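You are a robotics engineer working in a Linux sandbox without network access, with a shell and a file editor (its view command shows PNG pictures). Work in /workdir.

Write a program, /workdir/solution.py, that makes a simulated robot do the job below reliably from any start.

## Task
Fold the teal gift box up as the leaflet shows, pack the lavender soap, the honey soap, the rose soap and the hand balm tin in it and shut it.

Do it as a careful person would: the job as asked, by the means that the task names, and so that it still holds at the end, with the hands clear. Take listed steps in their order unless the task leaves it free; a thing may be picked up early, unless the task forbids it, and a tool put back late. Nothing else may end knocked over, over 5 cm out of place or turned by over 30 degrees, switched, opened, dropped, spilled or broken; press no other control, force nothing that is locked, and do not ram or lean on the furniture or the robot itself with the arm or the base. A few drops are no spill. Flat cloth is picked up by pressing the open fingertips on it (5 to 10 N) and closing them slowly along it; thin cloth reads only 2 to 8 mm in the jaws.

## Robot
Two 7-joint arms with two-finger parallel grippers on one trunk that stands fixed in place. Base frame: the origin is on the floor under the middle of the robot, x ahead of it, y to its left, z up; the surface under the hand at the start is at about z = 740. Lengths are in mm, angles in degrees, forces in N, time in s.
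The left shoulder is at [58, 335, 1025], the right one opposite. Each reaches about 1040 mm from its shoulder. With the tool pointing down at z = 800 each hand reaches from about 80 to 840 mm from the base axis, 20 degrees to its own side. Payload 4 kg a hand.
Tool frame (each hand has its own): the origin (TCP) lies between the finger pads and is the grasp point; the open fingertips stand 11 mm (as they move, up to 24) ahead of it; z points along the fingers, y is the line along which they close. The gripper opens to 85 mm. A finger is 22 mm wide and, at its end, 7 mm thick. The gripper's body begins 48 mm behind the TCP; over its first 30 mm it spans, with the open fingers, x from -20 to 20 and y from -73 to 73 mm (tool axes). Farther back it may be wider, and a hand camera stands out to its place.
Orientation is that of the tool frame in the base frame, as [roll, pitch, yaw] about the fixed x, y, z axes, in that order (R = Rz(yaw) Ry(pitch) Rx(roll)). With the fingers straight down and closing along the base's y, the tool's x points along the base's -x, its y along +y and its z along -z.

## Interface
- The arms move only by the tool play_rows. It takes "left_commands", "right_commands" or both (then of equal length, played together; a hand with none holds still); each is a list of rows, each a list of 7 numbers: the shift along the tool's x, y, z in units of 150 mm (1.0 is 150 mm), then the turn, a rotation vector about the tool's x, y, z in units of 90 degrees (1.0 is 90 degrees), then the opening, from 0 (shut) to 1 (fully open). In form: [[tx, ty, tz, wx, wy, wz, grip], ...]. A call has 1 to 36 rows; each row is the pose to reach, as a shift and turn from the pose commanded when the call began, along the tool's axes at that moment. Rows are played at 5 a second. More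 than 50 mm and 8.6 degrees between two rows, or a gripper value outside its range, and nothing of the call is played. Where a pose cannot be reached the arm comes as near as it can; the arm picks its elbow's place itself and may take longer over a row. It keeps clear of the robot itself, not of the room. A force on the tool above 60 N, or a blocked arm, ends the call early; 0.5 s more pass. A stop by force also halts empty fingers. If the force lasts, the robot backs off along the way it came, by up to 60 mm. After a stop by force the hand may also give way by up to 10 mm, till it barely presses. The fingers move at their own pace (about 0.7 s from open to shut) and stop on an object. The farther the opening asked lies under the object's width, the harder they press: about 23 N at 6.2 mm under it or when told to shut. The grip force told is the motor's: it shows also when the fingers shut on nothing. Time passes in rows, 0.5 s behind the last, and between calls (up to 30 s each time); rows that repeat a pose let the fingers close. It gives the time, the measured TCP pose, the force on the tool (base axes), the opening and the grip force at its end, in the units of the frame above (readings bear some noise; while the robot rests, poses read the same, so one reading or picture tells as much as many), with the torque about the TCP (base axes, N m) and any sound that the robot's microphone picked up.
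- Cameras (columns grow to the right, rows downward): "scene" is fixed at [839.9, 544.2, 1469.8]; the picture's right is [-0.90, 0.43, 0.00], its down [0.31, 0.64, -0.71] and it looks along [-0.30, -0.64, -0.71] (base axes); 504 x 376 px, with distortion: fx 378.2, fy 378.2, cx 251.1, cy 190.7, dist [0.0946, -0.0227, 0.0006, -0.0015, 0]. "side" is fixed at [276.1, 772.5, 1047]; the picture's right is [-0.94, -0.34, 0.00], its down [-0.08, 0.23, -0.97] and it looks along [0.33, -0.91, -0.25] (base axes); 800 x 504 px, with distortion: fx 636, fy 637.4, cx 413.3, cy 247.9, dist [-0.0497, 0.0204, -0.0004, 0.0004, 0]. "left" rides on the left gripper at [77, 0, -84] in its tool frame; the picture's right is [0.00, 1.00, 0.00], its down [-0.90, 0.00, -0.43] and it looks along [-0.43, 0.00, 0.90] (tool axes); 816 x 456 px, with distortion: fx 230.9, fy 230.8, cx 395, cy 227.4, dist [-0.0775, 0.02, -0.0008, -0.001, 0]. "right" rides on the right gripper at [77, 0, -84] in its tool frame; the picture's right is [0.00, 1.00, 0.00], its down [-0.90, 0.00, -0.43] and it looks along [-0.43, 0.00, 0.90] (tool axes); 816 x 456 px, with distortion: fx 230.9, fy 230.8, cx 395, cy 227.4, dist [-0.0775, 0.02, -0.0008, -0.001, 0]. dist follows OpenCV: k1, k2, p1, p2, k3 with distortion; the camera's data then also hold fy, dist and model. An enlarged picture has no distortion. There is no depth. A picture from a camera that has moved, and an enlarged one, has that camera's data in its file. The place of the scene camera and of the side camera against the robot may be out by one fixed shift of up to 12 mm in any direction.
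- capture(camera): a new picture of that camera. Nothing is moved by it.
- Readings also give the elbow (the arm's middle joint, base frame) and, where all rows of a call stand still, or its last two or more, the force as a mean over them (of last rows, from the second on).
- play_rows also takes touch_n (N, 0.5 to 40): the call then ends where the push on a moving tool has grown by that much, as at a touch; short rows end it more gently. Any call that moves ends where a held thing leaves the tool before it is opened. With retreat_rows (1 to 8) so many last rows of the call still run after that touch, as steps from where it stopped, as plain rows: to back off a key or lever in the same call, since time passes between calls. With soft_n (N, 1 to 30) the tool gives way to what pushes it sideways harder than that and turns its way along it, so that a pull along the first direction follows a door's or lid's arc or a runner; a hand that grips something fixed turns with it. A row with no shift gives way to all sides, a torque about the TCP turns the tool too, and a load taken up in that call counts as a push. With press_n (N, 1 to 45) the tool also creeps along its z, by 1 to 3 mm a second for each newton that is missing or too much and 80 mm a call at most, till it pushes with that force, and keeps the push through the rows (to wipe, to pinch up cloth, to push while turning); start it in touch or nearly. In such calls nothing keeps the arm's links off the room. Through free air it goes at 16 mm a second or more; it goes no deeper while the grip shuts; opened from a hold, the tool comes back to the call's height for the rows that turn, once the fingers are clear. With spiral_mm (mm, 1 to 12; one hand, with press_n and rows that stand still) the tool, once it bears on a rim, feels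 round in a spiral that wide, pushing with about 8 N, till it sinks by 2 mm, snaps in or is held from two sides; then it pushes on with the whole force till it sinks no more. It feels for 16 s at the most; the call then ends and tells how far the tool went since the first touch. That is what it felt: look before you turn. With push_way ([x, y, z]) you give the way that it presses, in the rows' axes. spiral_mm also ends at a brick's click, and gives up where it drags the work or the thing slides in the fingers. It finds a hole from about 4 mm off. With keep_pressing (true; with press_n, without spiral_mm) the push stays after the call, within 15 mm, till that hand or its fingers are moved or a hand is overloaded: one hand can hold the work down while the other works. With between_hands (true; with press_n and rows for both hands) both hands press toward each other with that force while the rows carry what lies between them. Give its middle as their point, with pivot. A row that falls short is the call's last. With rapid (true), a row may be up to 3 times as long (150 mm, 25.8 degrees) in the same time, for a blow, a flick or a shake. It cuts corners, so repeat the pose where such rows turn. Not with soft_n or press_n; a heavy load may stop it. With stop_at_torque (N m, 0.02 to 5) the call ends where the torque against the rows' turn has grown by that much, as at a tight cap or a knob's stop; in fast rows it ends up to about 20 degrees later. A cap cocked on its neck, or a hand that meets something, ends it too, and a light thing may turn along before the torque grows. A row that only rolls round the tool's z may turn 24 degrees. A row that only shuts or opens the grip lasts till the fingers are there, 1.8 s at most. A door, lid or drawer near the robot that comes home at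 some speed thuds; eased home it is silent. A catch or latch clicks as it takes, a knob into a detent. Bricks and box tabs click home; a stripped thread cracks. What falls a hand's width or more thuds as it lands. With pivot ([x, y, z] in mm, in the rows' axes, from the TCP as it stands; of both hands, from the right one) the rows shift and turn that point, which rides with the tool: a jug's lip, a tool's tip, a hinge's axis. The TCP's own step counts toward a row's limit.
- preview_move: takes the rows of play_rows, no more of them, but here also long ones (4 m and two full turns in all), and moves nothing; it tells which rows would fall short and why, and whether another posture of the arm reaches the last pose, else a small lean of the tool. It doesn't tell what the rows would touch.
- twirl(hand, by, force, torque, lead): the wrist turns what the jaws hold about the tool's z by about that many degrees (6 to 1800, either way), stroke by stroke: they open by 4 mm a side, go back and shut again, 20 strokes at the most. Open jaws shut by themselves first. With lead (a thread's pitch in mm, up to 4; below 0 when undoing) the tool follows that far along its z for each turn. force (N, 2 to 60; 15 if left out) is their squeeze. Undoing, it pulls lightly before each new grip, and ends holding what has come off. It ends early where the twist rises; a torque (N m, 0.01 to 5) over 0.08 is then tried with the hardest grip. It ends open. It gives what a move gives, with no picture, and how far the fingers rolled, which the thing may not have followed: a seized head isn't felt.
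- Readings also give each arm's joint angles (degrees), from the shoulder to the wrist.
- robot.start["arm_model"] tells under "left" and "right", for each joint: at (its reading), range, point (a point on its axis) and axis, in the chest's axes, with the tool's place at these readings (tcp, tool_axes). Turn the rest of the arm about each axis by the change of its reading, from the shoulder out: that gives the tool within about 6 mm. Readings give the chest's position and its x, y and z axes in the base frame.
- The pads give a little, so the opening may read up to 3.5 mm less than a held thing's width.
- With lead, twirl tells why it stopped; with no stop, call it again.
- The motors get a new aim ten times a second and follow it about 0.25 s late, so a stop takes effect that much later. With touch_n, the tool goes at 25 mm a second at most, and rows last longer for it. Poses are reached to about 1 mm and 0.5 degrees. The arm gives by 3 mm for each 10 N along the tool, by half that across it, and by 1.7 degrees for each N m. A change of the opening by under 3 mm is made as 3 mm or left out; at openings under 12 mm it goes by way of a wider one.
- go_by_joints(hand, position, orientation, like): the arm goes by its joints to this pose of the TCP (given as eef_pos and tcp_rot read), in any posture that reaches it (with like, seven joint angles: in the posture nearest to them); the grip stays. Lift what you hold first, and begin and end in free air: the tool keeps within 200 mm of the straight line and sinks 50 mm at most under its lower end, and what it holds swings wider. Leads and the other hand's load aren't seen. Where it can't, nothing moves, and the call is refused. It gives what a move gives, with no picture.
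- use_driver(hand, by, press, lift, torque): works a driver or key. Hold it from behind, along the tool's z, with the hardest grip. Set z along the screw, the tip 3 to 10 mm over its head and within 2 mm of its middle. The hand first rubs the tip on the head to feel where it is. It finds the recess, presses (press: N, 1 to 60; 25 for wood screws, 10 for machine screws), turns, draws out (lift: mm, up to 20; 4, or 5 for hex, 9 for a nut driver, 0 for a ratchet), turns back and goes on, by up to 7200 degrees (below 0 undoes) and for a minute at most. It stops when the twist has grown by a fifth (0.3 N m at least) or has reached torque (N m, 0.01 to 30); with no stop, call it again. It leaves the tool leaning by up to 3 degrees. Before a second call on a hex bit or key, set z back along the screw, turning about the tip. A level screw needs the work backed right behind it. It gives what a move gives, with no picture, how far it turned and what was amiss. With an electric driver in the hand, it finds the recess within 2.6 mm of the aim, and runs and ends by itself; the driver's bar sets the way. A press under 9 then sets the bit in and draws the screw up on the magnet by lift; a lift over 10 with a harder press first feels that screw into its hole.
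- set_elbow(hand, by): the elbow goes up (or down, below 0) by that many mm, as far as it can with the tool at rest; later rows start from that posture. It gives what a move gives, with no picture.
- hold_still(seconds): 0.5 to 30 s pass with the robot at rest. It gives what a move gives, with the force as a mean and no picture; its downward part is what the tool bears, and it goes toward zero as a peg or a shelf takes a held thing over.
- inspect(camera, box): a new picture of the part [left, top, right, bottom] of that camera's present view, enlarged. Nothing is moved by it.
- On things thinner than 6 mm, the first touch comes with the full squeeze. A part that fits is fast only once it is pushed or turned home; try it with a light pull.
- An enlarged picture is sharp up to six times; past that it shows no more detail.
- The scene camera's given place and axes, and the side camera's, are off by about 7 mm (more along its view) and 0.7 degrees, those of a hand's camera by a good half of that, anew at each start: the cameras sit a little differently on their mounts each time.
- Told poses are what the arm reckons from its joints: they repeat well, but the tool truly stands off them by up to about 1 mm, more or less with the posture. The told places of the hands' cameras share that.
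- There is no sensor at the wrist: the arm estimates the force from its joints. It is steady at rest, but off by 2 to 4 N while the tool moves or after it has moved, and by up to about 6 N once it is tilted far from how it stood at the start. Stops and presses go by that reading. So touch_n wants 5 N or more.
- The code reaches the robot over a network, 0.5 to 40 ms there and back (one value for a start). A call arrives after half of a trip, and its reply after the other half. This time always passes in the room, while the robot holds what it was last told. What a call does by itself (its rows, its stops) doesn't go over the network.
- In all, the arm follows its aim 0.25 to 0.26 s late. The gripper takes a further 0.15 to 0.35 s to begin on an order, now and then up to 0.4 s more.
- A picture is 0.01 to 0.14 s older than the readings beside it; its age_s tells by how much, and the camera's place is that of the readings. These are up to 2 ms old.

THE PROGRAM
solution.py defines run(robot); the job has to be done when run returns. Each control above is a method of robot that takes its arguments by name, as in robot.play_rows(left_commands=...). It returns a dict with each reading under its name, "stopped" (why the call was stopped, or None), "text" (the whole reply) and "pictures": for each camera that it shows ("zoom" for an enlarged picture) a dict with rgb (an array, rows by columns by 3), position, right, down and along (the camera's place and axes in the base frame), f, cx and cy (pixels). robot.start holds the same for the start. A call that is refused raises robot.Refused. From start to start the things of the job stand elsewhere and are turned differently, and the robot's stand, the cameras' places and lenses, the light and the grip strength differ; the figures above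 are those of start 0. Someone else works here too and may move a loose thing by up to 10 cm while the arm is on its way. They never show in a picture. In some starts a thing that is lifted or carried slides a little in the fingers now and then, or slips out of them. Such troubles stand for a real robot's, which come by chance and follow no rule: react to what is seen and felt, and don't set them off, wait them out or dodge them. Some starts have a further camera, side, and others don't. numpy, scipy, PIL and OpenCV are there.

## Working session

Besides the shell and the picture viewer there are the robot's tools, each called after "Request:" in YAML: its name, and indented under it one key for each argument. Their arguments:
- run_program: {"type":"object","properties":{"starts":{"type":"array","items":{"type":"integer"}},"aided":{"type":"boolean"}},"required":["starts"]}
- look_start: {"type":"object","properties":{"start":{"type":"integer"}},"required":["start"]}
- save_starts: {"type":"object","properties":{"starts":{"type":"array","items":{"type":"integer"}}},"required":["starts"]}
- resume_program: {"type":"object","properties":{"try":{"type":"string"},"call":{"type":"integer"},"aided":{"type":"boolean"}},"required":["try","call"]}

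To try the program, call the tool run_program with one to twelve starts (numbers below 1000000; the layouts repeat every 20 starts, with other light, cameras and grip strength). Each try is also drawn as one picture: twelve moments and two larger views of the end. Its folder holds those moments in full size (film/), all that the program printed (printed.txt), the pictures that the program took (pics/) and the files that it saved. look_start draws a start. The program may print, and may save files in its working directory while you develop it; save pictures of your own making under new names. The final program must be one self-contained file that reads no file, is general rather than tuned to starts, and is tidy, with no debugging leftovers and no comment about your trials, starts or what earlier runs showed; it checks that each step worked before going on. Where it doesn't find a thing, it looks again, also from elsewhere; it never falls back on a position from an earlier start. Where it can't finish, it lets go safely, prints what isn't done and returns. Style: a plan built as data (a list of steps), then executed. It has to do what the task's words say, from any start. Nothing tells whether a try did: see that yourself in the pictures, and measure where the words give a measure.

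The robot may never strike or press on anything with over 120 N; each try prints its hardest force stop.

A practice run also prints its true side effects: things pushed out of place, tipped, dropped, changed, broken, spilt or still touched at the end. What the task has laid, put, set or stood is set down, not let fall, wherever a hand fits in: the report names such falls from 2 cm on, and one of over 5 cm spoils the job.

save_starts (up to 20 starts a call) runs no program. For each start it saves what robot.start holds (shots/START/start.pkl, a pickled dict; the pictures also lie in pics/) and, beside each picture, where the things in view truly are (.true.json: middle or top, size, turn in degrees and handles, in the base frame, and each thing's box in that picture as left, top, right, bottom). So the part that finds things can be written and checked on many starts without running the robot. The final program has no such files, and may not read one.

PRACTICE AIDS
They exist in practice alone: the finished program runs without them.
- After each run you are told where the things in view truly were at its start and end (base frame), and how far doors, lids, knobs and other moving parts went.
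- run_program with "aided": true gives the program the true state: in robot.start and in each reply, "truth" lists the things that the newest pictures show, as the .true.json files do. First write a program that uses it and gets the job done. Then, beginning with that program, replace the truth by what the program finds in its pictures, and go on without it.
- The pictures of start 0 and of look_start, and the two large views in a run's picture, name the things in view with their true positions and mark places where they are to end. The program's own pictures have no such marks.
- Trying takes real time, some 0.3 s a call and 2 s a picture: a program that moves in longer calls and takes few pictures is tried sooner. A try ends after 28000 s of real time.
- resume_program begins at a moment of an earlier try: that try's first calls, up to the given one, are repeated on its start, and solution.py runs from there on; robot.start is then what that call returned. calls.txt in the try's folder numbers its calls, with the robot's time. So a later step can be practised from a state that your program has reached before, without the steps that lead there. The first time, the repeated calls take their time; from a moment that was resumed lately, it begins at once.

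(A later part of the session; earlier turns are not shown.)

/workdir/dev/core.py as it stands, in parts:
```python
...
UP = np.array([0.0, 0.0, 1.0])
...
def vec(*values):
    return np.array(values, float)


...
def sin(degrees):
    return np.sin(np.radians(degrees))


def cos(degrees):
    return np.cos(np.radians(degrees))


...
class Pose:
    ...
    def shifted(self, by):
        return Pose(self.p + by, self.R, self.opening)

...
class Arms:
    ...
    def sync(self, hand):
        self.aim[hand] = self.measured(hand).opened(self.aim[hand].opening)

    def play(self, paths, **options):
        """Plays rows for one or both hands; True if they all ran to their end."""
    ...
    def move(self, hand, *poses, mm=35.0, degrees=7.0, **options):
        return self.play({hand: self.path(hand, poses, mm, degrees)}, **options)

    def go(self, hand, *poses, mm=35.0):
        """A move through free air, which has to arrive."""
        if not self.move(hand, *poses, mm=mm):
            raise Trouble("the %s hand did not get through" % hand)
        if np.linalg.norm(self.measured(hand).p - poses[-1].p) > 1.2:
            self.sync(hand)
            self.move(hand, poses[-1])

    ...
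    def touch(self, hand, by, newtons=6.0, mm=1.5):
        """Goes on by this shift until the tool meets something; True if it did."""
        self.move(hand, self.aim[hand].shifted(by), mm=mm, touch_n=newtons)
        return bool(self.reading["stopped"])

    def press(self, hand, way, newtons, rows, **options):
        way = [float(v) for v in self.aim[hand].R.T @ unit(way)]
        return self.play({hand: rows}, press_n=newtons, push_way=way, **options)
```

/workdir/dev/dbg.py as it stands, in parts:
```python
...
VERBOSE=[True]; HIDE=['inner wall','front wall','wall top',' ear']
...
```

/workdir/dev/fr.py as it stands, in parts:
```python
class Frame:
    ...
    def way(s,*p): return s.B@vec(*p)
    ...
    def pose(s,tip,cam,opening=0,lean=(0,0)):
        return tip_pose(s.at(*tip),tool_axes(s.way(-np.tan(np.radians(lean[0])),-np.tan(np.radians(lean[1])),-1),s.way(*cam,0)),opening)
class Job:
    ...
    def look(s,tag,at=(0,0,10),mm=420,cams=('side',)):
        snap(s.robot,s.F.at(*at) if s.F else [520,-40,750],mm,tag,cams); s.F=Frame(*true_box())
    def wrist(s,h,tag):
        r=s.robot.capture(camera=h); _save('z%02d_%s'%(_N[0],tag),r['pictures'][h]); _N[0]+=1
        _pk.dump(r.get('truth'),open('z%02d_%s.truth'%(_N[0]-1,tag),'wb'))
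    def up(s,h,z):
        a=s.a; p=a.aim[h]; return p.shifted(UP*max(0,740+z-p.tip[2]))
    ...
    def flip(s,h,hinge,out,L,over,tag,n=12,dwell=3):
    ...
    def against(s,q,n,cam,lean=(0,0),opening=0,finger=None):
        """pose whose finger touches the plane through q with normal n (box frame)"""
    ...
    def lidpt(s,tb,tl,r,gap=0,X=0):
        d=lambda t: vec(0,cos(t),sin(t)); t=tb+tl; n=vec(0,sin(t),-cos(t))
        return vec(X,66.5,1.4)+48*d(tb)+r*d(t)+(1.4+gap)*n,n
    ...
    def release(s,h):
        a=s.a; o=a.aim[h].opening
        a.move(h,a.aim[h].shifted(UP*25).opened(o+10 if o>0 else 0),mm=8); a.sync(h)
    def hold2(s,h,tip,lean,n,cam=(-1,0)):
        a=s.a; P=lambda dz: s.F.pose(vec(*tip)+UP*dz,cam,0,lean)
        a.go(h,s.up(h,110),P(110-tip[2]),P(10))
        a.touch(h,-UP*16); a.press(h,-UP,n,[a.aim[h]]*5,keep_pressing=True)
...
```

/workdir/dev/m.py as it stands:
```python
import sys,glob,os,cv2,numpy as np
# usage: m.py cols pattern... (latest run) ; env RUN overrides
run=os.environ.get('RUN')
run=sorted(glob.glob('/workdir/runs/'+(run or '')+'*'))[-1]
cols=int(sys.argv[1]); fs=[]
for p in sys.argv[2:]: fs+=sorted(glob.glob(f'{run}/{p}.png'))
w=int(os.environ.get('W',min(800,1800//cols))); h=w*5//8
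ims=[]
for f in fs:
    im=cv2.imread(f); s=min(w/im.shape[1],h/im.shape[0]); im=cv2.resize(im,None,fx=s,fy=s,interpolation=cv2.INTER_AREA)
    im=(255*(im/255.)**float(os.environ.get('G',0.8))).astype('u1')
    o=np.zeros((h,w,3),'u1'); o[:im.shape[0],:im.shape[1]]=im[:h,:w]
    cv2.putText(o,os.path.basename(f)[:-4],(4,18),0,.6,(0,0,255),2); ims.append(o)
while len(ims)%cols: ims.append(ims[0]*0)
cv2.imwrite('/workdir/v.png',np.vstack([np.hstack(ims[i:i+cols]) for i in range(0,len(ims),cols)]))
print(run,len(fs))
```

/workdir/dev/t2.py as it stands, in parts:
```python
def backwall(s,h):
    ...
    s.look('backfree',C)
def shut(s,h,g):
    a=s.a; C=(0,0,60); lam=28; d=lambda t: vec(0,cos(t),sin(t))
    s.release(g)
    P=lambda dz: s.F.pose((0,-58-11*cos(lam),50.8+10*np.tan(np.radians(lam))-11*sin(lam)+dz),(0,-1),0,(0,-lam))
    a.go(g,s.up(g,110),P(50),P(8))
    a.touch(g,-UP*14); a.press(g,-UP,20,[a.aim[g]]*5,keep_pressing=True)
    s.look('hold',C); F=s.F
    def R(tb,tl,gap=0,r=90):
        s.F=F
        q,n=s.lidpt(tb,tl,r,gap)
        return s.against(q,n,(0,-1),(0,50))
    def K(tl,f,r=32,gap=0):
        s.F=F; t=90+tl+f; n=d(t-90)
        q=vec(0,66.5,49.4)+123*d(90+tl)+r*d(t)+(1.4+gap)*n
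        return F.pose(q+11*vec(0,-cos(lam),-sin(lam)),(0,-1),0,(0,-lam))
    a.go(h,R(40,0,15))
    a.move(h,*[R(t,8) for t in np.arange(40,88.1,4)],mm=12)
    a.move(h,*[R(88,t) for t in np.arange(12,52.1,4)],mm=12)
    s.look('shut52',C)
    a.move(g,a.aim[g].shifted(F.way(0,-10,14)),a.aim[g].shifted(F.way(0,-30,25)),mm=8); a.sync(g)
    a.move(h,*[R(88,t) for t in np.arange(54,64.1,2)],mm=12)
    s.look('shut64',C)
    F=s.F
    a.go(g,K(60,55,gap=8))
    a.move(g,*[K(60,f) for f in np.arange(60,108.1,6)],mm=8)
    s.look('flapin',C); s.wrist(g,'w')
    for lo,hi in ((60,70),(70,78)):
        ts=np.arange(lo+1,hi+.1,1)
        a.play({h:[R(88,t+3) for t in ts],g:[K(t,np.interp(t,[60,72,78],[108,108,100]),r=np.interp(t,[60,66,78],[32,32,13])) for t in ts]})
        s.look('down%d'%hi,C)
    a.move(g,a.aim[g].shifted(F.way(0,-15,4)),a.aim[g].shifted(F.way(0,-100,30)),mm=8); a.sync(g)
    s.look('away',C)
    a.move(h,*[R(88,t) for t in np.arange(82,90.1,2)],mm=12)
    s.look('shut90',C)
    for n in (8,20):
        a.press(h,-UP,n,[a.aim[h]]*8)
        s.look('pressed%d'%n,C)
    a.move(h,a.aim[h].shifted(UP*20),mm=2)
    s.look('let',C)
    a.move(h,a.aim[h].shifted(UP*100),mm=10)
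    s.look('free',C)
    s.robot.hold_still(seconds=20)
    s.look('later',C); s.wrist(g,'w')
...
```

```bash
cd /workdir && python3 - <<'EOF'
s=open('dev/t2.py').read()
s=s[:s.index('def shut(s,h,g)')]+'''def shut(s,h,g):
    a=s.a; C=(0,0,60); lam=28; d=lambda t: vec(0,cos(t),sin(t))
    s.release(g)
    P=lambda dz: s.F.pose((0,-58-11*cos(lam),50.8+10*np.tan(np.radians(lam))-11*sin(lam)+dz),(0,-1),0,(0,-lam))
    a.go(g,s.up(g,110),P(50),P(8))
    a.touch(g,-UP*14); a.press(g,-UP,20,[a.aim[g]]*5,keep_pressing=True)
    s.look('hold',C); F=s.F
    def R(tb,tl,gap=0):
        s.F=F
        if tl<=55:
            q,n=s.lidpt(tb,tl,np.interp(tb+tl,[60,100],[102,74]),gap)
            return s.against(q,n,(-1,0),(0,45),85,vec(0,-1,0))
        heel=vec(0,68.5,32); q,n=s.lidpt(90,tl,0)
        l=np.degrees(np.arcsin((q-heel)@n/85))+90-tl
        return F.pose(heel+42.5*d(180-l),(-1,0),85,(0,l))
    def K(tl,f,r=32,gap=0):
        t=90+tl+f; n=d(t-90)
        q=vec(0,66.5,49.4)+123*d(90+tl)+r*d(t)+(1.4+gap)*n
        return F.pose(q+11*vec(0,-cos(lam),-sin(lam)),(0,-1),0,(0,-lam))
    a.go(h,R(40,0,15).shifted(F.way(0,50,0)),R(40,0,15))
    a.move(h,*[R(t,6) for t in np.arange(38,88.1,5)],mm=12)
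    a.move(h,*[R(90,t) for t in np.arange(10,50.1,4)],mm=12)
    s.look('shut50',C)
    a.move(g,a.aim[g].shifted(F.way(0,-14,10)),a.aim[g].shifted(F.way(0,-50,20)),mm=8); a.sync(g)
    a.move(h,*[R(90,t) for t in np.arange(52,60.1,2)],mm=12)
    s.look('shut60',C)
    a.go(g,K(60,45,gap=10).shifted(F.way(0,-30,0)),K(60,45,gap=10))
    a.move(g,*[K(60,f) for f in np.arange(50,110.1,6)],mm=8)
    s.look('flapin',C); s.wrist(g,'w'); s.wrist(h,'w')
    for lo,hi in ((60,70),(70,78)):
        ts=np.arange(lo+1,hi+.1,1)
        a.play({h:[R(90,t) for t in ts],g:[K(t,np.interp(t,[60,72,78],[110,110,104]),r=np.interp(t,[60,64,78],[32,32,13])) for t in ts]})
        s.look('down%d'%hi,C)
    a.move(g,a.aim[g].shifted(F.way(0,-15,4)),a.aim[g].shifted(F.way(0,-100,30)),mm=8); a.sync(g)
    s.look('away',C)
    a.move(h,*[R(90,t) for t in np.arange(80,93.1,1)],mm=12)
    s.robot.hold_still(seconds=5)
    s.look('shut93',C)
    a.move(h,a.aim[h].shifted(F.way(0,6,10)),mm=2)
    s.look('let',C)
    a.move(h,a.aim[h].shifted(F.way(0,50,100)),mm=10)
    s.look('free',C)
    s.robot.hold_still(seconds=30)
    s.look('later',C); s.wrist(g,'w')
def run(robot):
    J=Job(robot); a=J.a; a.aim['right'].opening=50; a.aim['left'].opening=0
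    HIDE.append(' side'); VERBOSE[0]=False
    J.look('s'); look=J.look
    J.look=lambda tag,*k: None if tag.endswith(('_lift','_over')) or tag in('pinch','lifted','let','under','ramp99') else look(tag,*k)
    J.flip('left',(-97,195),(-1,0),40,160,'nearwing',dwell=5)
    J.flip('left',(45,237.5),(0,1),40,100,'flap',dwell=1)
    J.flip('left',(97,195),(1,0),40,152,'farwing',dwell=5)
    a.go('left',J.up('left',100),J.F.pose((0,280,120),(0,-1),0))
    J.release('right'); J.hold2('right',(0,0,3),(0,-15),22)
    J.look('hold')
    backwall(J,'left'); J.look=look; VERBOSE[0]=True
    shut(J,'left','right')
'''
open('dev/t2.py','w').write(s)
EOF
cat dev/core.py dev/dbg.py dev/fr.py dev/t2.py > solution.py
```

```text
(no output)
```

Request:
resume_program:
  try: "023_start0"
  call: 152
  aided: true

```text
start 0: the program ran to its end; ended at 443 s after 86 calls; force stops 0; side effects: none; picture: runs/032_start0/film.png
truly, at the start (base frame, mm): teal gift box middle [562.0, -71.0, 741.0], turned 8.0 degrees; lavender soap middle [534.0, 323.0, 750.0], turned 78.0 degrees; teal gift box inside top [561.0, -69.0, 743.0], turned 8.0 degrees; honey soap middle [711.0, 193.0, 750.0], turned 38.0 degrees; rose soap middle [530.0, -406.0, 750.0], turned -140.0 degrees; hand balm tin middle [633.0, -309.0, 749.0], turned 16.0 degrees; teal gift box lid flap middle [525.0, 184.0, 741.0], turned to 0.0 degrees (shut 90.0, open 0.0); teal gift box lid middle [537.0, 104.0, 741.0], turned to -0.0 degrees (shut 90.0, open 0.0); teal gift box left lid wing middle [423.0, 90.0, 741.0], turned to 0.0 degrees (shut 90.0, open 0.0); teal gift box right lid wing middle [650.0, 123.0, 741.0], turned to 0.0 degrees (shut 90.0, open 0.0); teal gift box back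 wall middle [549.0, 19.0, 741.0], turned to -0.0 degrees (shut 90.0, open 0.0); teal gift box left back ear middle [425.0, 1.0, 741.0], turned to 0.0 degrees (shut 90.0, open 0.0); teal gift box left front ear middle [450.0, -180.0, 741.0], turned to -0.0 degrees (shut 90.0, open 0.0); teal gift box right back ear middle [673.0, 36.0, 741.0], turned to 0.0 degrees (shut 90.0, open 0.0); teal gift box inner wall middle [582.0, -214.0, 741.0], turned to -0.0 degrees (shut 90.0, open 0.0); teal gift box wall top middle [578.0, -188.0, 741.0], turned to -0.0 degrees (shut 90.0, open 0.0)
truly, at the end (base frame, mm): teal gift box middle [517.0, -48.0, 741.0], turned 1.0 degrees; lavender soap middle [534.0, 324.0, 750.0], turned 78.0 degrees; honey soap middle [711.0, 193.0, 750.0], turned 38.0 degrees; rose soap middle [530.0, -406.0, 750.0], turned -140.0 degrees; hand balm tin middle [633.0, -309.0, 749.0], turned 16.0 degrees; teal gift box wall top middle [518.0, -111.0, 790.0], turned to 89.3 degrees (shut 90.0, open 0.0); teal gift box front wall middle [518.0, -115.0, 766.0], turned to 89.4 degrees (shut 90.0, open 0.0); teal gift box inner wall middle [518.0, -107.0, 766.0], turned to 89.9 degrees (shut 90.0, open 0.0); teal gift box back wall middle [516.0, 20.0, 766.0], turned to 87.5 degrees (shut 90.0, open 0.0); teal gift box lid flap middle [518.0, -103.0, 767.0], turned to 85.7 degrees (shut 90.0, open 0.0); teal gift box lid middle [517.0, -41.0, 788.0], turned to 94.0 degrees (shut 90.0, open 0.0); teal gift box left back ear middle [441.0, 15.0, 766.0], turned to 89.4 degrees (shut 90.0, open 0.0); teal gift box right back ear middle [591.0, 17.0, 766.0], turned to 89.4 degrees (shut 90.0, open 0.0); teal gift box left lid wing middle [419.0, -45.0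, 770.0], turned to 88.8 degrees (shut 90.0, open 0.0); teal gift box right lid wing middle [614.0, -42.0, 770.0], turned to 90.3 degrees (shut 90.0, open 0.0); teal gift box left side middle [415.0, -49.0, 766.0], turned to 89.5 degrees (shut 90.0, open 0.0)
truly, parts that move: teal gift box lid flap turns from 90 (shut) to 0 (open) degrees: 0 at the start, 0 to 111.4 on the way, 85.7 at the end; teal gift box lid turns from 90 (shut) to 0 (open) degrees: -0 at the start, -0 to 94 on the way, 94 at the end; teal gift box left lid wing turns from 90 (shut) to 0 (open) degrees: 0 at the start, 0 to 153.4 on the way, 88.8 at the end; teal gift box right lid wing turns from 90 (shut) to 0 (open) degrees: 0 at the start, 0 to 157.8 on the way, 90.3 at the end; teal gift box back wall turns from 90 (shut) to 0 (open) degrees: -0 at the start, -0.1 to 90.5 on the way, 87.5 at the end; teal gift box left back ear turns from 90 (shut) to 0 (open) degrees: 0 at the start, 0 to 90.1 on the way, 89.4 at the end; teal gift box left front ear turns from 90 (shut) to 0 (open) degrees: -0 at the start, -0 to 89.6 on the way, 89.6 at the end; teal gift box right back ear turns from 90 (shut) to 0 (open) degrees: 0 at the start, 0 to 90.1 on the way, 89.4 at the end
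69.4 R[518.7 -119.9 811.4] F[-0.4 -2.7 2.6] w0 |touch
  t=371.0 R[518.9 -119.5 810.9] F[-5.2 -5.4 21.0] w0
z06_hold {'lid flap': 59.0, 'lid': 0.6, 'right lid wing': 90.4, 'left lid wing': 89.4} [516.0, -41.0, 741.0] 1.0 0
  t=374.7 L[511.5 199.1 791.8] F[-1.7 0.3 0.1] w85 r[519.0 -119.7 811.0] F[-3.9 -4.1 18.9] w0
  t=375.4 L[512.4 198.6 793.3] F[-1.5 0.0 0.1] w85 r[519.0 -119.7 811.0] F[-3.9 -4.5 19.1] w0
  t=380.1 L[513.7 65.9 843.9] F[-0.4 2.6 1.1] w85 r[519.0 -119.7 811.0] F[-3.9 -4.2 18.4] w0
  t=382.9 L[514.7 10.6 815.1] F[-0.9 1.0 1.9] w85 r[519.2 -119.6 811.0] F[-3.7 -4.2 18.8] w0
z07_shut50 {'lid': 48.2, 'back wall': 90.5, 'lid flap': 59.0, 'left lid wing': 89.4} [517.0, -41.0, 741.0] 1.0 0
  t=385.0 R[519.9 -169.9 822.5] F[-1.7 -1.4 0.0] w0
  t=386.5 L[515.8 2.3 810.2] F[1.5 1.3 2.1] w85
z08_shut60 {'lid': 54.8, 'back wall': 90.5, 'lid flap': 59.0, 'left lid wing': 89.4, 'right lid wing': 90.4} [517.0, -47.0, 741.0] 1.0 0
  t=387.8 R[517.2 -135.0 869.6] F[-0.2 -1.3 0.4] w0
  t=390.7 R[516.7 -109.5 835.8] F[-0.3 -5.2 2.3] w0
z09_flapin {'lid flap': 103.6, 'lid': 60.1, 'back wall': 89.3, 'left lid wing': 89.4} [517.0, -39.0, 741.0] 1.0 0
  t=393.4 L[515.1 -2.2 806.3] F[0.0 4.7 2.7] w86 R[517.0 -112.9 822.4] F[-1.0 -4.4 1.5] w0
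z12_down70 {'lid flap': 102.7, 'lid': 67.7, 'back wall': 90.3, 'left lid wing': 89.4, 'right lid wing': 90.4} [517.0, -38.0, 741.0] 1.0 0
  t=395.5 L[515.3 -6.3 802.7] F[-0.3 3.7 1.7] w86 R[517.0 -116.1 818.0] F[-1.1 -2.1 1.1] w0
z13_down78 {'lid': 75.4, 'lid flap': 97.3, 'back wall': 89.5, 'left lid wing': 89.4, 'right lid wing': 90.4} [517.0, -39.0, 741.0] 1.0 0
  t=398.9 R[518.4 -216.0 847.2] F[-0.2 -1.1 0.4] w0
z14_away {'lid': 77.1, 'back wall': 88.7, 'lid flap': 96.1, 'left lid wing': 89.4, 'right lid wing': 90.4} [517.0, -43.0, 741.0] 1.0 0
  t=402.2 L[515.2 -11.8 792.9] F[1.3 0.3 3.4] w85
z15_shut93 {'lid': 94.0, 'back wall': 87.5, 'lid flap': 85.7, 'left lid wing': 88.8, 'right lid wing': 90.3} [517.0, -48.0, 741.0] 1.0 0
  t=409.5 L[515.1 -5.8 801.1] F[2.2 -1.3 0.6] w85
z16_let {'lid': 94.0, 'back wall': 87.5, 'lid flap': 85.7, 'left lid wing': 88.8, 'right lid wing': 90.3} [517.0, -48.0, 741.0] 1.0 0
  t=412.4 L[514.3 44.2 901.6] F[0.5 1.6 0.1] w85
z17_free {'back wall': 87.5, 'lid flap': 85.7, 'lid': 94.0, 'left lid wing': 88.8, 'right lid wing': 90.3} [517.0, -48.0, 741.0] 1.0 0
z18_later {'back wall': 87.5, 'lid flap': 85.7, 'lid': 94.0, 'left lid wing': 88.8, 'right lid wing': 90.3} [517.0, -48.0, 741.0] 1.0 0
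```

```bash
cd /workdir && cp dev/t2.py dev/t3.py && python3 dev/m.py 3 'z07*' 'z09*' 'z10*' 'z11*' 'z13*' 'z18*'
```

```text
/workdir/runs/032_start0 6
```

View /workdir/v.png

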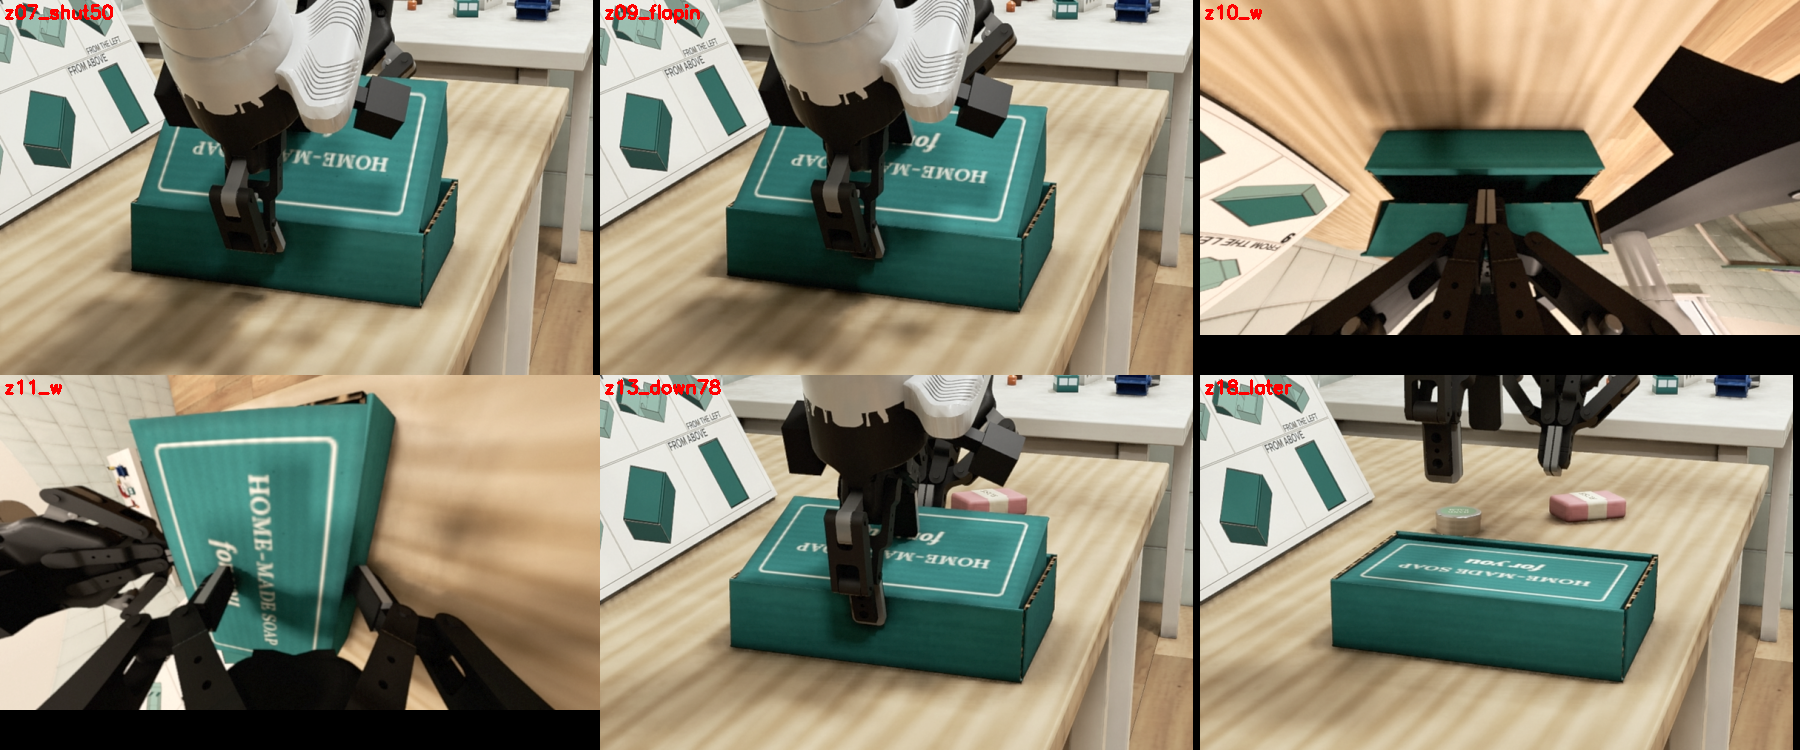

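```bash
cd /workdir && cat dev/ortho_starts.py dev/lib0.py && python3 - <<'EOF'
import json,glob,pickle
for s in range(20):
    T={}
    for f in glob.glob(f'shots/{s}/pics/*.true.json'):
        for t in json.load(open(f))['things']: T[t['name']]=t
    st=pickle.load(open(f'shots/{s}/start.pkl','rb'))
    b=T['teal gift box']
    print(s,list(st['pictures']),b['centre'],b['size'],b['yaw'],b['foot_top_z'],[round(v) for v in st['pictures']['scene']['position']],[round(v) for v in st['left_eef_pos']],[round(v) for v in st['right_eef_pos']], [T[k]['size'] for k in ('rose soap','hand balm tin') if k in T] if s<3 else '')
print(sorted(set(k for k in T)))
print({k:(v if k!='rgb' else v.shape) for k,v in st['pictures']['left'].items()})
EOF
```

```text
import sys; sys.path.insert(0,'dev')
from lib0 import *
import json,glob
S=0.36
x,y=np.meshgrid(np.arange(1000,50,-1/S),np.arange(620,-620,-1/S),indexing='ij')
P=np.stack([x,y,0*x+741],-1)
ims=[]
for i in range(20):
    d=pickle.load(open(f'shots/{i}/start.pkl','rb'))
    out=np.zeros(x.shape+(3,),'u1'); best=np.full(x.shape,1e9)
    for c in ('left','right'):
        p=d['pictures'][c]; uv=project(p,P).astype('f4'); dd=P-p['position']
        im=cv2.remap(p['rgb'],uv[...,0],uv[...,1],cv2.INTER_LINEAR)
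        dist=np.abs(dd[...,1])+1000*(im.max(-1)<35); ok=(dd@p['along']>50)&(uv[...,0]>0)&(uv[...,0]<815)&(uv[...,1]>0)&(uv[...,1]<455)&(dist<best)
        out[ok]=im[ok]; best[ok]=dist[ok]
    out=np.ascontiguousarray(out[...,::-1])
    for X in range(200,1000,100): cv2.line(out,(0,int((1000-X)*S)),(2000,int((1000-X)*S)),(255,255,255) if X!=500 else (0,0,255),1) if X in(300,500,700) else 0
    cv2.line(out,(int(620*S),0),(int(620*S),999),(0,0,255))
    cv2.putText(out,str(i),(5,25),0,.9,(0,0,255),2); ims.append(out)
    for f in glob.glob(f'shots/{i}/pics/*.true.json'):
        l=[t for t in json.load(open(f))['things'] if t['name']=='leaflet']
        if l: print(i,l[0]); break
cv2.imwrite('v.png',np.vstack([np.hstack(ims[r*4:r*4+4]) for r in range(5)]))
import numpy as np, cv2, pickle
from scipy.spatial.transform import Rotation as Rot

def unit(v):
    v=np.asarray(v,float); return v/np.linalg.norm(v)
def rpy(a): return Rot.from_euler('xyz',a,degrees=True).as_matrix()
def rot(axis,deg): return Rot.from_rotvec(unit(axis)*np.radians(deg)).as_matrix()
DOWN=np.diag([-1.,1,-1])
Z=np.array([0,0,1.])
class Bot:
    def __init__(s,robot):
        s.r=robot; s.last=robot.start
        s.p={h:np.array(s.last[h+'_eef_pos'],float) for h in('left','right')}
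        s.R={h:rpy(s.last[h+'_tcp_rot']) for h in('left','right')}
        s.g={h:min(85.,s.last[h+'_grip_width']) for h in('left','right')}
    def rows(s,h,poses):
        out=[]
        for p,R,g in poses:
            out.append([*(s.R[h].T@(p-s.p[h])/150),*(Rot.from_matrix(s.R[h].T@R).as_rotvec()/(np.pi/2)),g/85])
        return [[float(x) for x in r] for r in out]
    def play(s,paths,**kw):
        n=max(len(v) for v in paths.values())
        paths={h:list(v)+[v[-1]]*(n-len(v)) for h,v in paths.items()}
        for i in range(0,n,36):
            a={h+'_commands':s.rows(h,v[i:i+36]) for h,v in paths.items()}
            s.last=s.r.play_rows(**a,**kw)
            for h,v in paths.items():
                s.p[h],s.R[h],s.g[h]=v[i:i+36][-1]
            s.short=[l for l in s.last['text'].split('\n') if 'out of reach' in l or 'short' in l]
            if s.short: print('SHORT',s.short)
            if s.last['stopped'] or s.short or 'press_n' in kw:
                for h in paths: s.sync(h)
                if s.last['stopped'] or s.short: break
        return s.last
    def sync(s,h):
        s.p[h]=np.array(s.last[h+'_eef_pos']); s.R[h]=rpy(s.last[h+'_tcp_rot'])
    def exact(s,h,p,R=None,g=None,**kw):
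        R=s.R[h] if R is None else R
        s.move(h,p,R,g,**kw)
        for k in range(2):
            if np.abs(np.array(s.last[h+'_eef_pos'])-p).max()<0.7: break
            s.sync(h); s.move(h,p,R)
        return s.last
    def line(s,h,p=None,R=None,g=None,mm=35,deg=7,frm=None):
        p0,R0,g0=frm or (s.p[h],s.R[h],s.g[h])
        p=p0 if p is None else np.array(p,float); R=R0 if R is None else R; g=g0 if g is None else g
        w=Rot.from_matrix(R0.T@R).as_rotvec()
        n=int(max(1,np.ceil(np.linalg.norm(p-p0)/mm),np.ceil(np.degrees(np.linalg.norm(w))/deg)))
        return [(p0+(p-p0)*k/n,R0@Rot.from_rotvec(w*k/n).as_matrix(),g) for k in range(1,n+1)]
    def move(s,h,p=None,R=None,g=None,mm=35,deg=7,**kw):
        return s.play({h:s.line(h,p,R,g,mm,deg)},**kw)
def save(name,pic):
    cv2.imwrite(name+'.png',pic['rgb'][...,::-1]); pickle.dump(pic,open(name+'.pkl','wb'))
def short(r,h=None,tag=''):
    s=f"{tag} t={r['t']}"
    for k in ([h] if h else ['left','right']):
        s+=f" {k[0]}:{r[k+'_eef_pos']} F{r[k+'_wrist_force']} w{r[k+'_grip_width']}"
    for l in r["text"].replace("; the commanded pose now lies on the row's line, as far along as the tool got","").split("\n"):
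        if not l.startswith(('chest','left_','right_','t:')) and 'joints allow' not in l: s+=' | '+l
    print(s)
def ang(r):
    print('   ',{t['name'][14:]:t['now'] for t in r.get('truth',[]) if 'now' in t and abs(t['now'])>0.5},[(t['centre'],t['yaw'],t['tilt']) for t in r.get('truth',[]) if t['name']=='teal gift box'])
def project(pic,P):
    d=np.asarray(P,float)-pic['position']; z=d@pic['along']; x=d@pic['right']/z; y=d@pic['down']/z
    if 'dist' in pic:
        k1,k2,p1,p2,k3=pic['dist']; r2=x*x+y*y; f=1+k1*r2+k2*r2*r2
        x,y=x*f+2*p1*x*y+p2*(r2+2*x*x),y*f+p1*(r2+2*y*y)+2*p2*x*y
    return np.stack([pic['cx']+pic['f']*x,pic['cy']+pic.get('fy',pic['f'])*y],-1)
def zoom(robot,cam,P,mm,name):
    pic=robot.start['pictures'].get(cam) if cam in('side','scene') else None
    if pic is None: pic=robot.capture(camera=cam)['pictures'][cam]
    u,v=project(pic,P); H,W=pic['rgb'].shape[:2]
    w=min(W,mm*pic['f']/np.linalg.norm(np.asarray(P)-pic['position'])); h=w*H/W
    u=np.clip(u,w/2,W-w/2); v=np.clip(v,h/2,H-h/2)
    r=robot.inspect(camera=cam,box=[int(u-w/2),int(v-h/2),int(u+w/2),int(v+h/2)]); save(name,r['pictures']['zoom']); return r
def reach(g): return float(np.interp(g,[0,10,20,30,40,50,60,70,80,85],[24.2,24.6,24.5,23.8,22.6,21.1,19.0,16.3,12.9,10.9]))
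def frame(z,y):
    z=unit(z); y=unit(np.asarray(y,float)-z*(z@y)); return np.c_[np.cross(y,z),y,z]
0 ['scene', 'right', 'left', 'side'] [562.0, -71.0, 741.0] [203.0, 133.0, 3.0] 8.0 [740.0, 743.0] [840, 544, 1470] [503, 206, 981] [453, -300, 1057] [[66.0, 42.0, 20.0], [43.0, 43.0, 19.0]]
1 ['scene', 'right', 'left', 'side'] [619.0, -96.0, 741.0] [203.0, 133.0, 3.0] 6.0 [740.0, 743.0] [699, 672, 1447] [508, 192, 1000] [566, -314, 972] [[66.0, 42.0, 20.0], [43.0, 43.0, 19.0]]
2 ['scene', 'right', 'left', 'side'] [500.0, -7.0, 741.0] [203.0, 133.0, 3.0] -51.0 [740.0, 743.0] [916, 489, 1517] [494, 227, 992] [539, -253, 976] [[66.0, 42.0, 20.0], [43.0, 43.0, 19.0]]
3 ['scene', 'right', 'left', 'side'] [383.0, 221.0, 741.0] [203.0, 133.0, 3.0] -158.0 [740.0, 743.0] [222, -846, 1666] [489, 392, 999] [376, -2, 1065] 
4 ['scene', 'right', 'left', 'side'] [538.0, 34.0, 741.0] [203.0, 133.0, 3.0] -23.0 [740.0, 743.0] [-150, -486, 1887] [543, 314, 995] [514, -177, 1014] 
5 ['scene', 'right', 'left', 'side'] [537.0, 22.0, 741.0] [203.0, 133.0, 3.0] 28.0 [740.0, 743.0] [478, 834, 1371] [510, 188, 1002] [501, -212, 1054] 
6 ['scene', 'right', 'left', 'side'] [429.0, -27.0, 741.0] [203.0, 133.0, 3.0] -11.0 [740.0, 743.0] [260, 576, 1478] [426, 173, 1070] [481, -253, 1059] 
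7 ['scene', 'right', 'left', 'side'] [512.0, 55.0, 741.0] [203.0, 133.0, 3.0] -15.0 [740.0, 743.0] [114, -333, 1616] [483, 252, 1020] [521, -154, 1000] 
8 ['scene', 'right', 'left', 'side'] [567.0, -88.0, 741.0] [203.0, 133.0, 3.0] 4.0 [740.0, 743.0] [909, -478, 1541] [516, 172, 1000] [448, -308, 1041] 
9 ['scene', 'right', 'left', 'side'] [527.0, -136.0, 741.0] [203.0, 133.0, 3.0] -3.0 [740.0, 743.0] [502, -793, 1421] [439, 138, 1060] [445, -312, 1046] 
10 ['scene', 'right', 'left', 'side'] [523.0, -77.0, 741.0] [203.0, 133.0, 3.0] 37.0 [740.0, 743.0] [348, -622, 1569] [530, 120, 983] [495, -224, 1000] 
11 ['scene', 'right', 'left', 'side'] [475.0, -38.0, 741.0] [203.0, 133.0, 3.0] -8.0 [740.0, 743.0] [902, -513, 1601] [506, 198, 1009] [479, -258, 998] 
12 ['scene', 'right', 'left', 'side'] [561.0, 47.0, 741.0] [203.0, 133.0, 3.0] -37.0 [740.0, 743.0] [-228, -666, 2231] [502, 208, 1008] [515, -175, 1008] 
13 ['scene', 'right', 'left', 'side'] [495.0, 46.0, 741.0] [203.0, 133.0, 3.0] 10.0 [740.0, 743.0] [343, -626, 1387] [503, 375, 1012] [530, -122, 1026] 
14 ['scene', 'right', 'left', 'side'] [543.0, -25.0, 741.0] [203.0, 133.0, 3.0] -152.0 [740.0, 743.0] [-96, 288, 1463] [446, 112, 1044] [450, -304, 1037] 
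15 ['scene', 'right', 'left', 'side'] [610.0, 14.0, 741.0] [203.0, 133.0, 3.0] 24.0 [740.0, 743.0] [113, 415, 1568] [531, 295, 1008] [523, -148, 1019] 
16 ['scene', 'right', 'left', 'side'] [549.0, -119.0, 741.0] [203.0, 133.0, 3.0] -38.0 [740.0, 743.0] [589, 653, 1487] [524, 141, 1009] [534, -407, 1002] 
17 ['scene', 'right', 'left', 'side'] [546.0, -70.0, 741.0] [203.0, 133.0, 3.0] 17.0 [740.0, 743.0] [842, -492, 1525] [508, 192, 1000] [475, -264, 1043] 
18 ['scene', 'right', 'left', 'side'] [526.0, -11.0, 741.0] [203.0, 133.0, 3.0] -41.0 [740.0, 743.0] [39, 998, 1576] [502, 206, 1024] [482, -251, 1004] 
19 ['scene', 'right', 'left', 'side'] [503.0, 40.0, 741.0] [203.0, 133.0, 3.0] -100.0 [740.0, 743.0] [198, -800, 1730] [515, 262, 1026] [444, -122, 1072] 
['hand balm tin', 'honey soap', 'lavender soap', 'rose soap', 'teal gift box', 'teal gift box front wall', 'teal gift box inner wall', 'teal gift box inside', 'teal gift box left back ear', 'teal gift box left front ear', 'teal gift box left lid wing', 'teal gift box left side', 'teal gift box right back ear', 'teal gift box right front ear', 'teal gift box right side', 'teal gift box wall top']
{'position': array([ 439.5,  262.3, 1110. ]), 'right': array([ 8.e-04,  1.e+00, -1.e-03]), 'down': array([ 9.028e-01, -3.000e-04,  4.301e-01]), 'along': array([ 0.4301, -0.0012, -0.9028]), 'f': 230.9, 'cx': 395.0, 'cy': 227.4, 'fy': 230.8, 'dist': array([-0.0775,  0.02  , -0.0008, -0.001 ,  0.    ]), 'model': 'radial', 'age_s': 0.048, 'rgb': (456, 816, 3)}
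```

```bash
cd /workdir && python3 dev/ortho_starts.py
```

```text
(no output)
```

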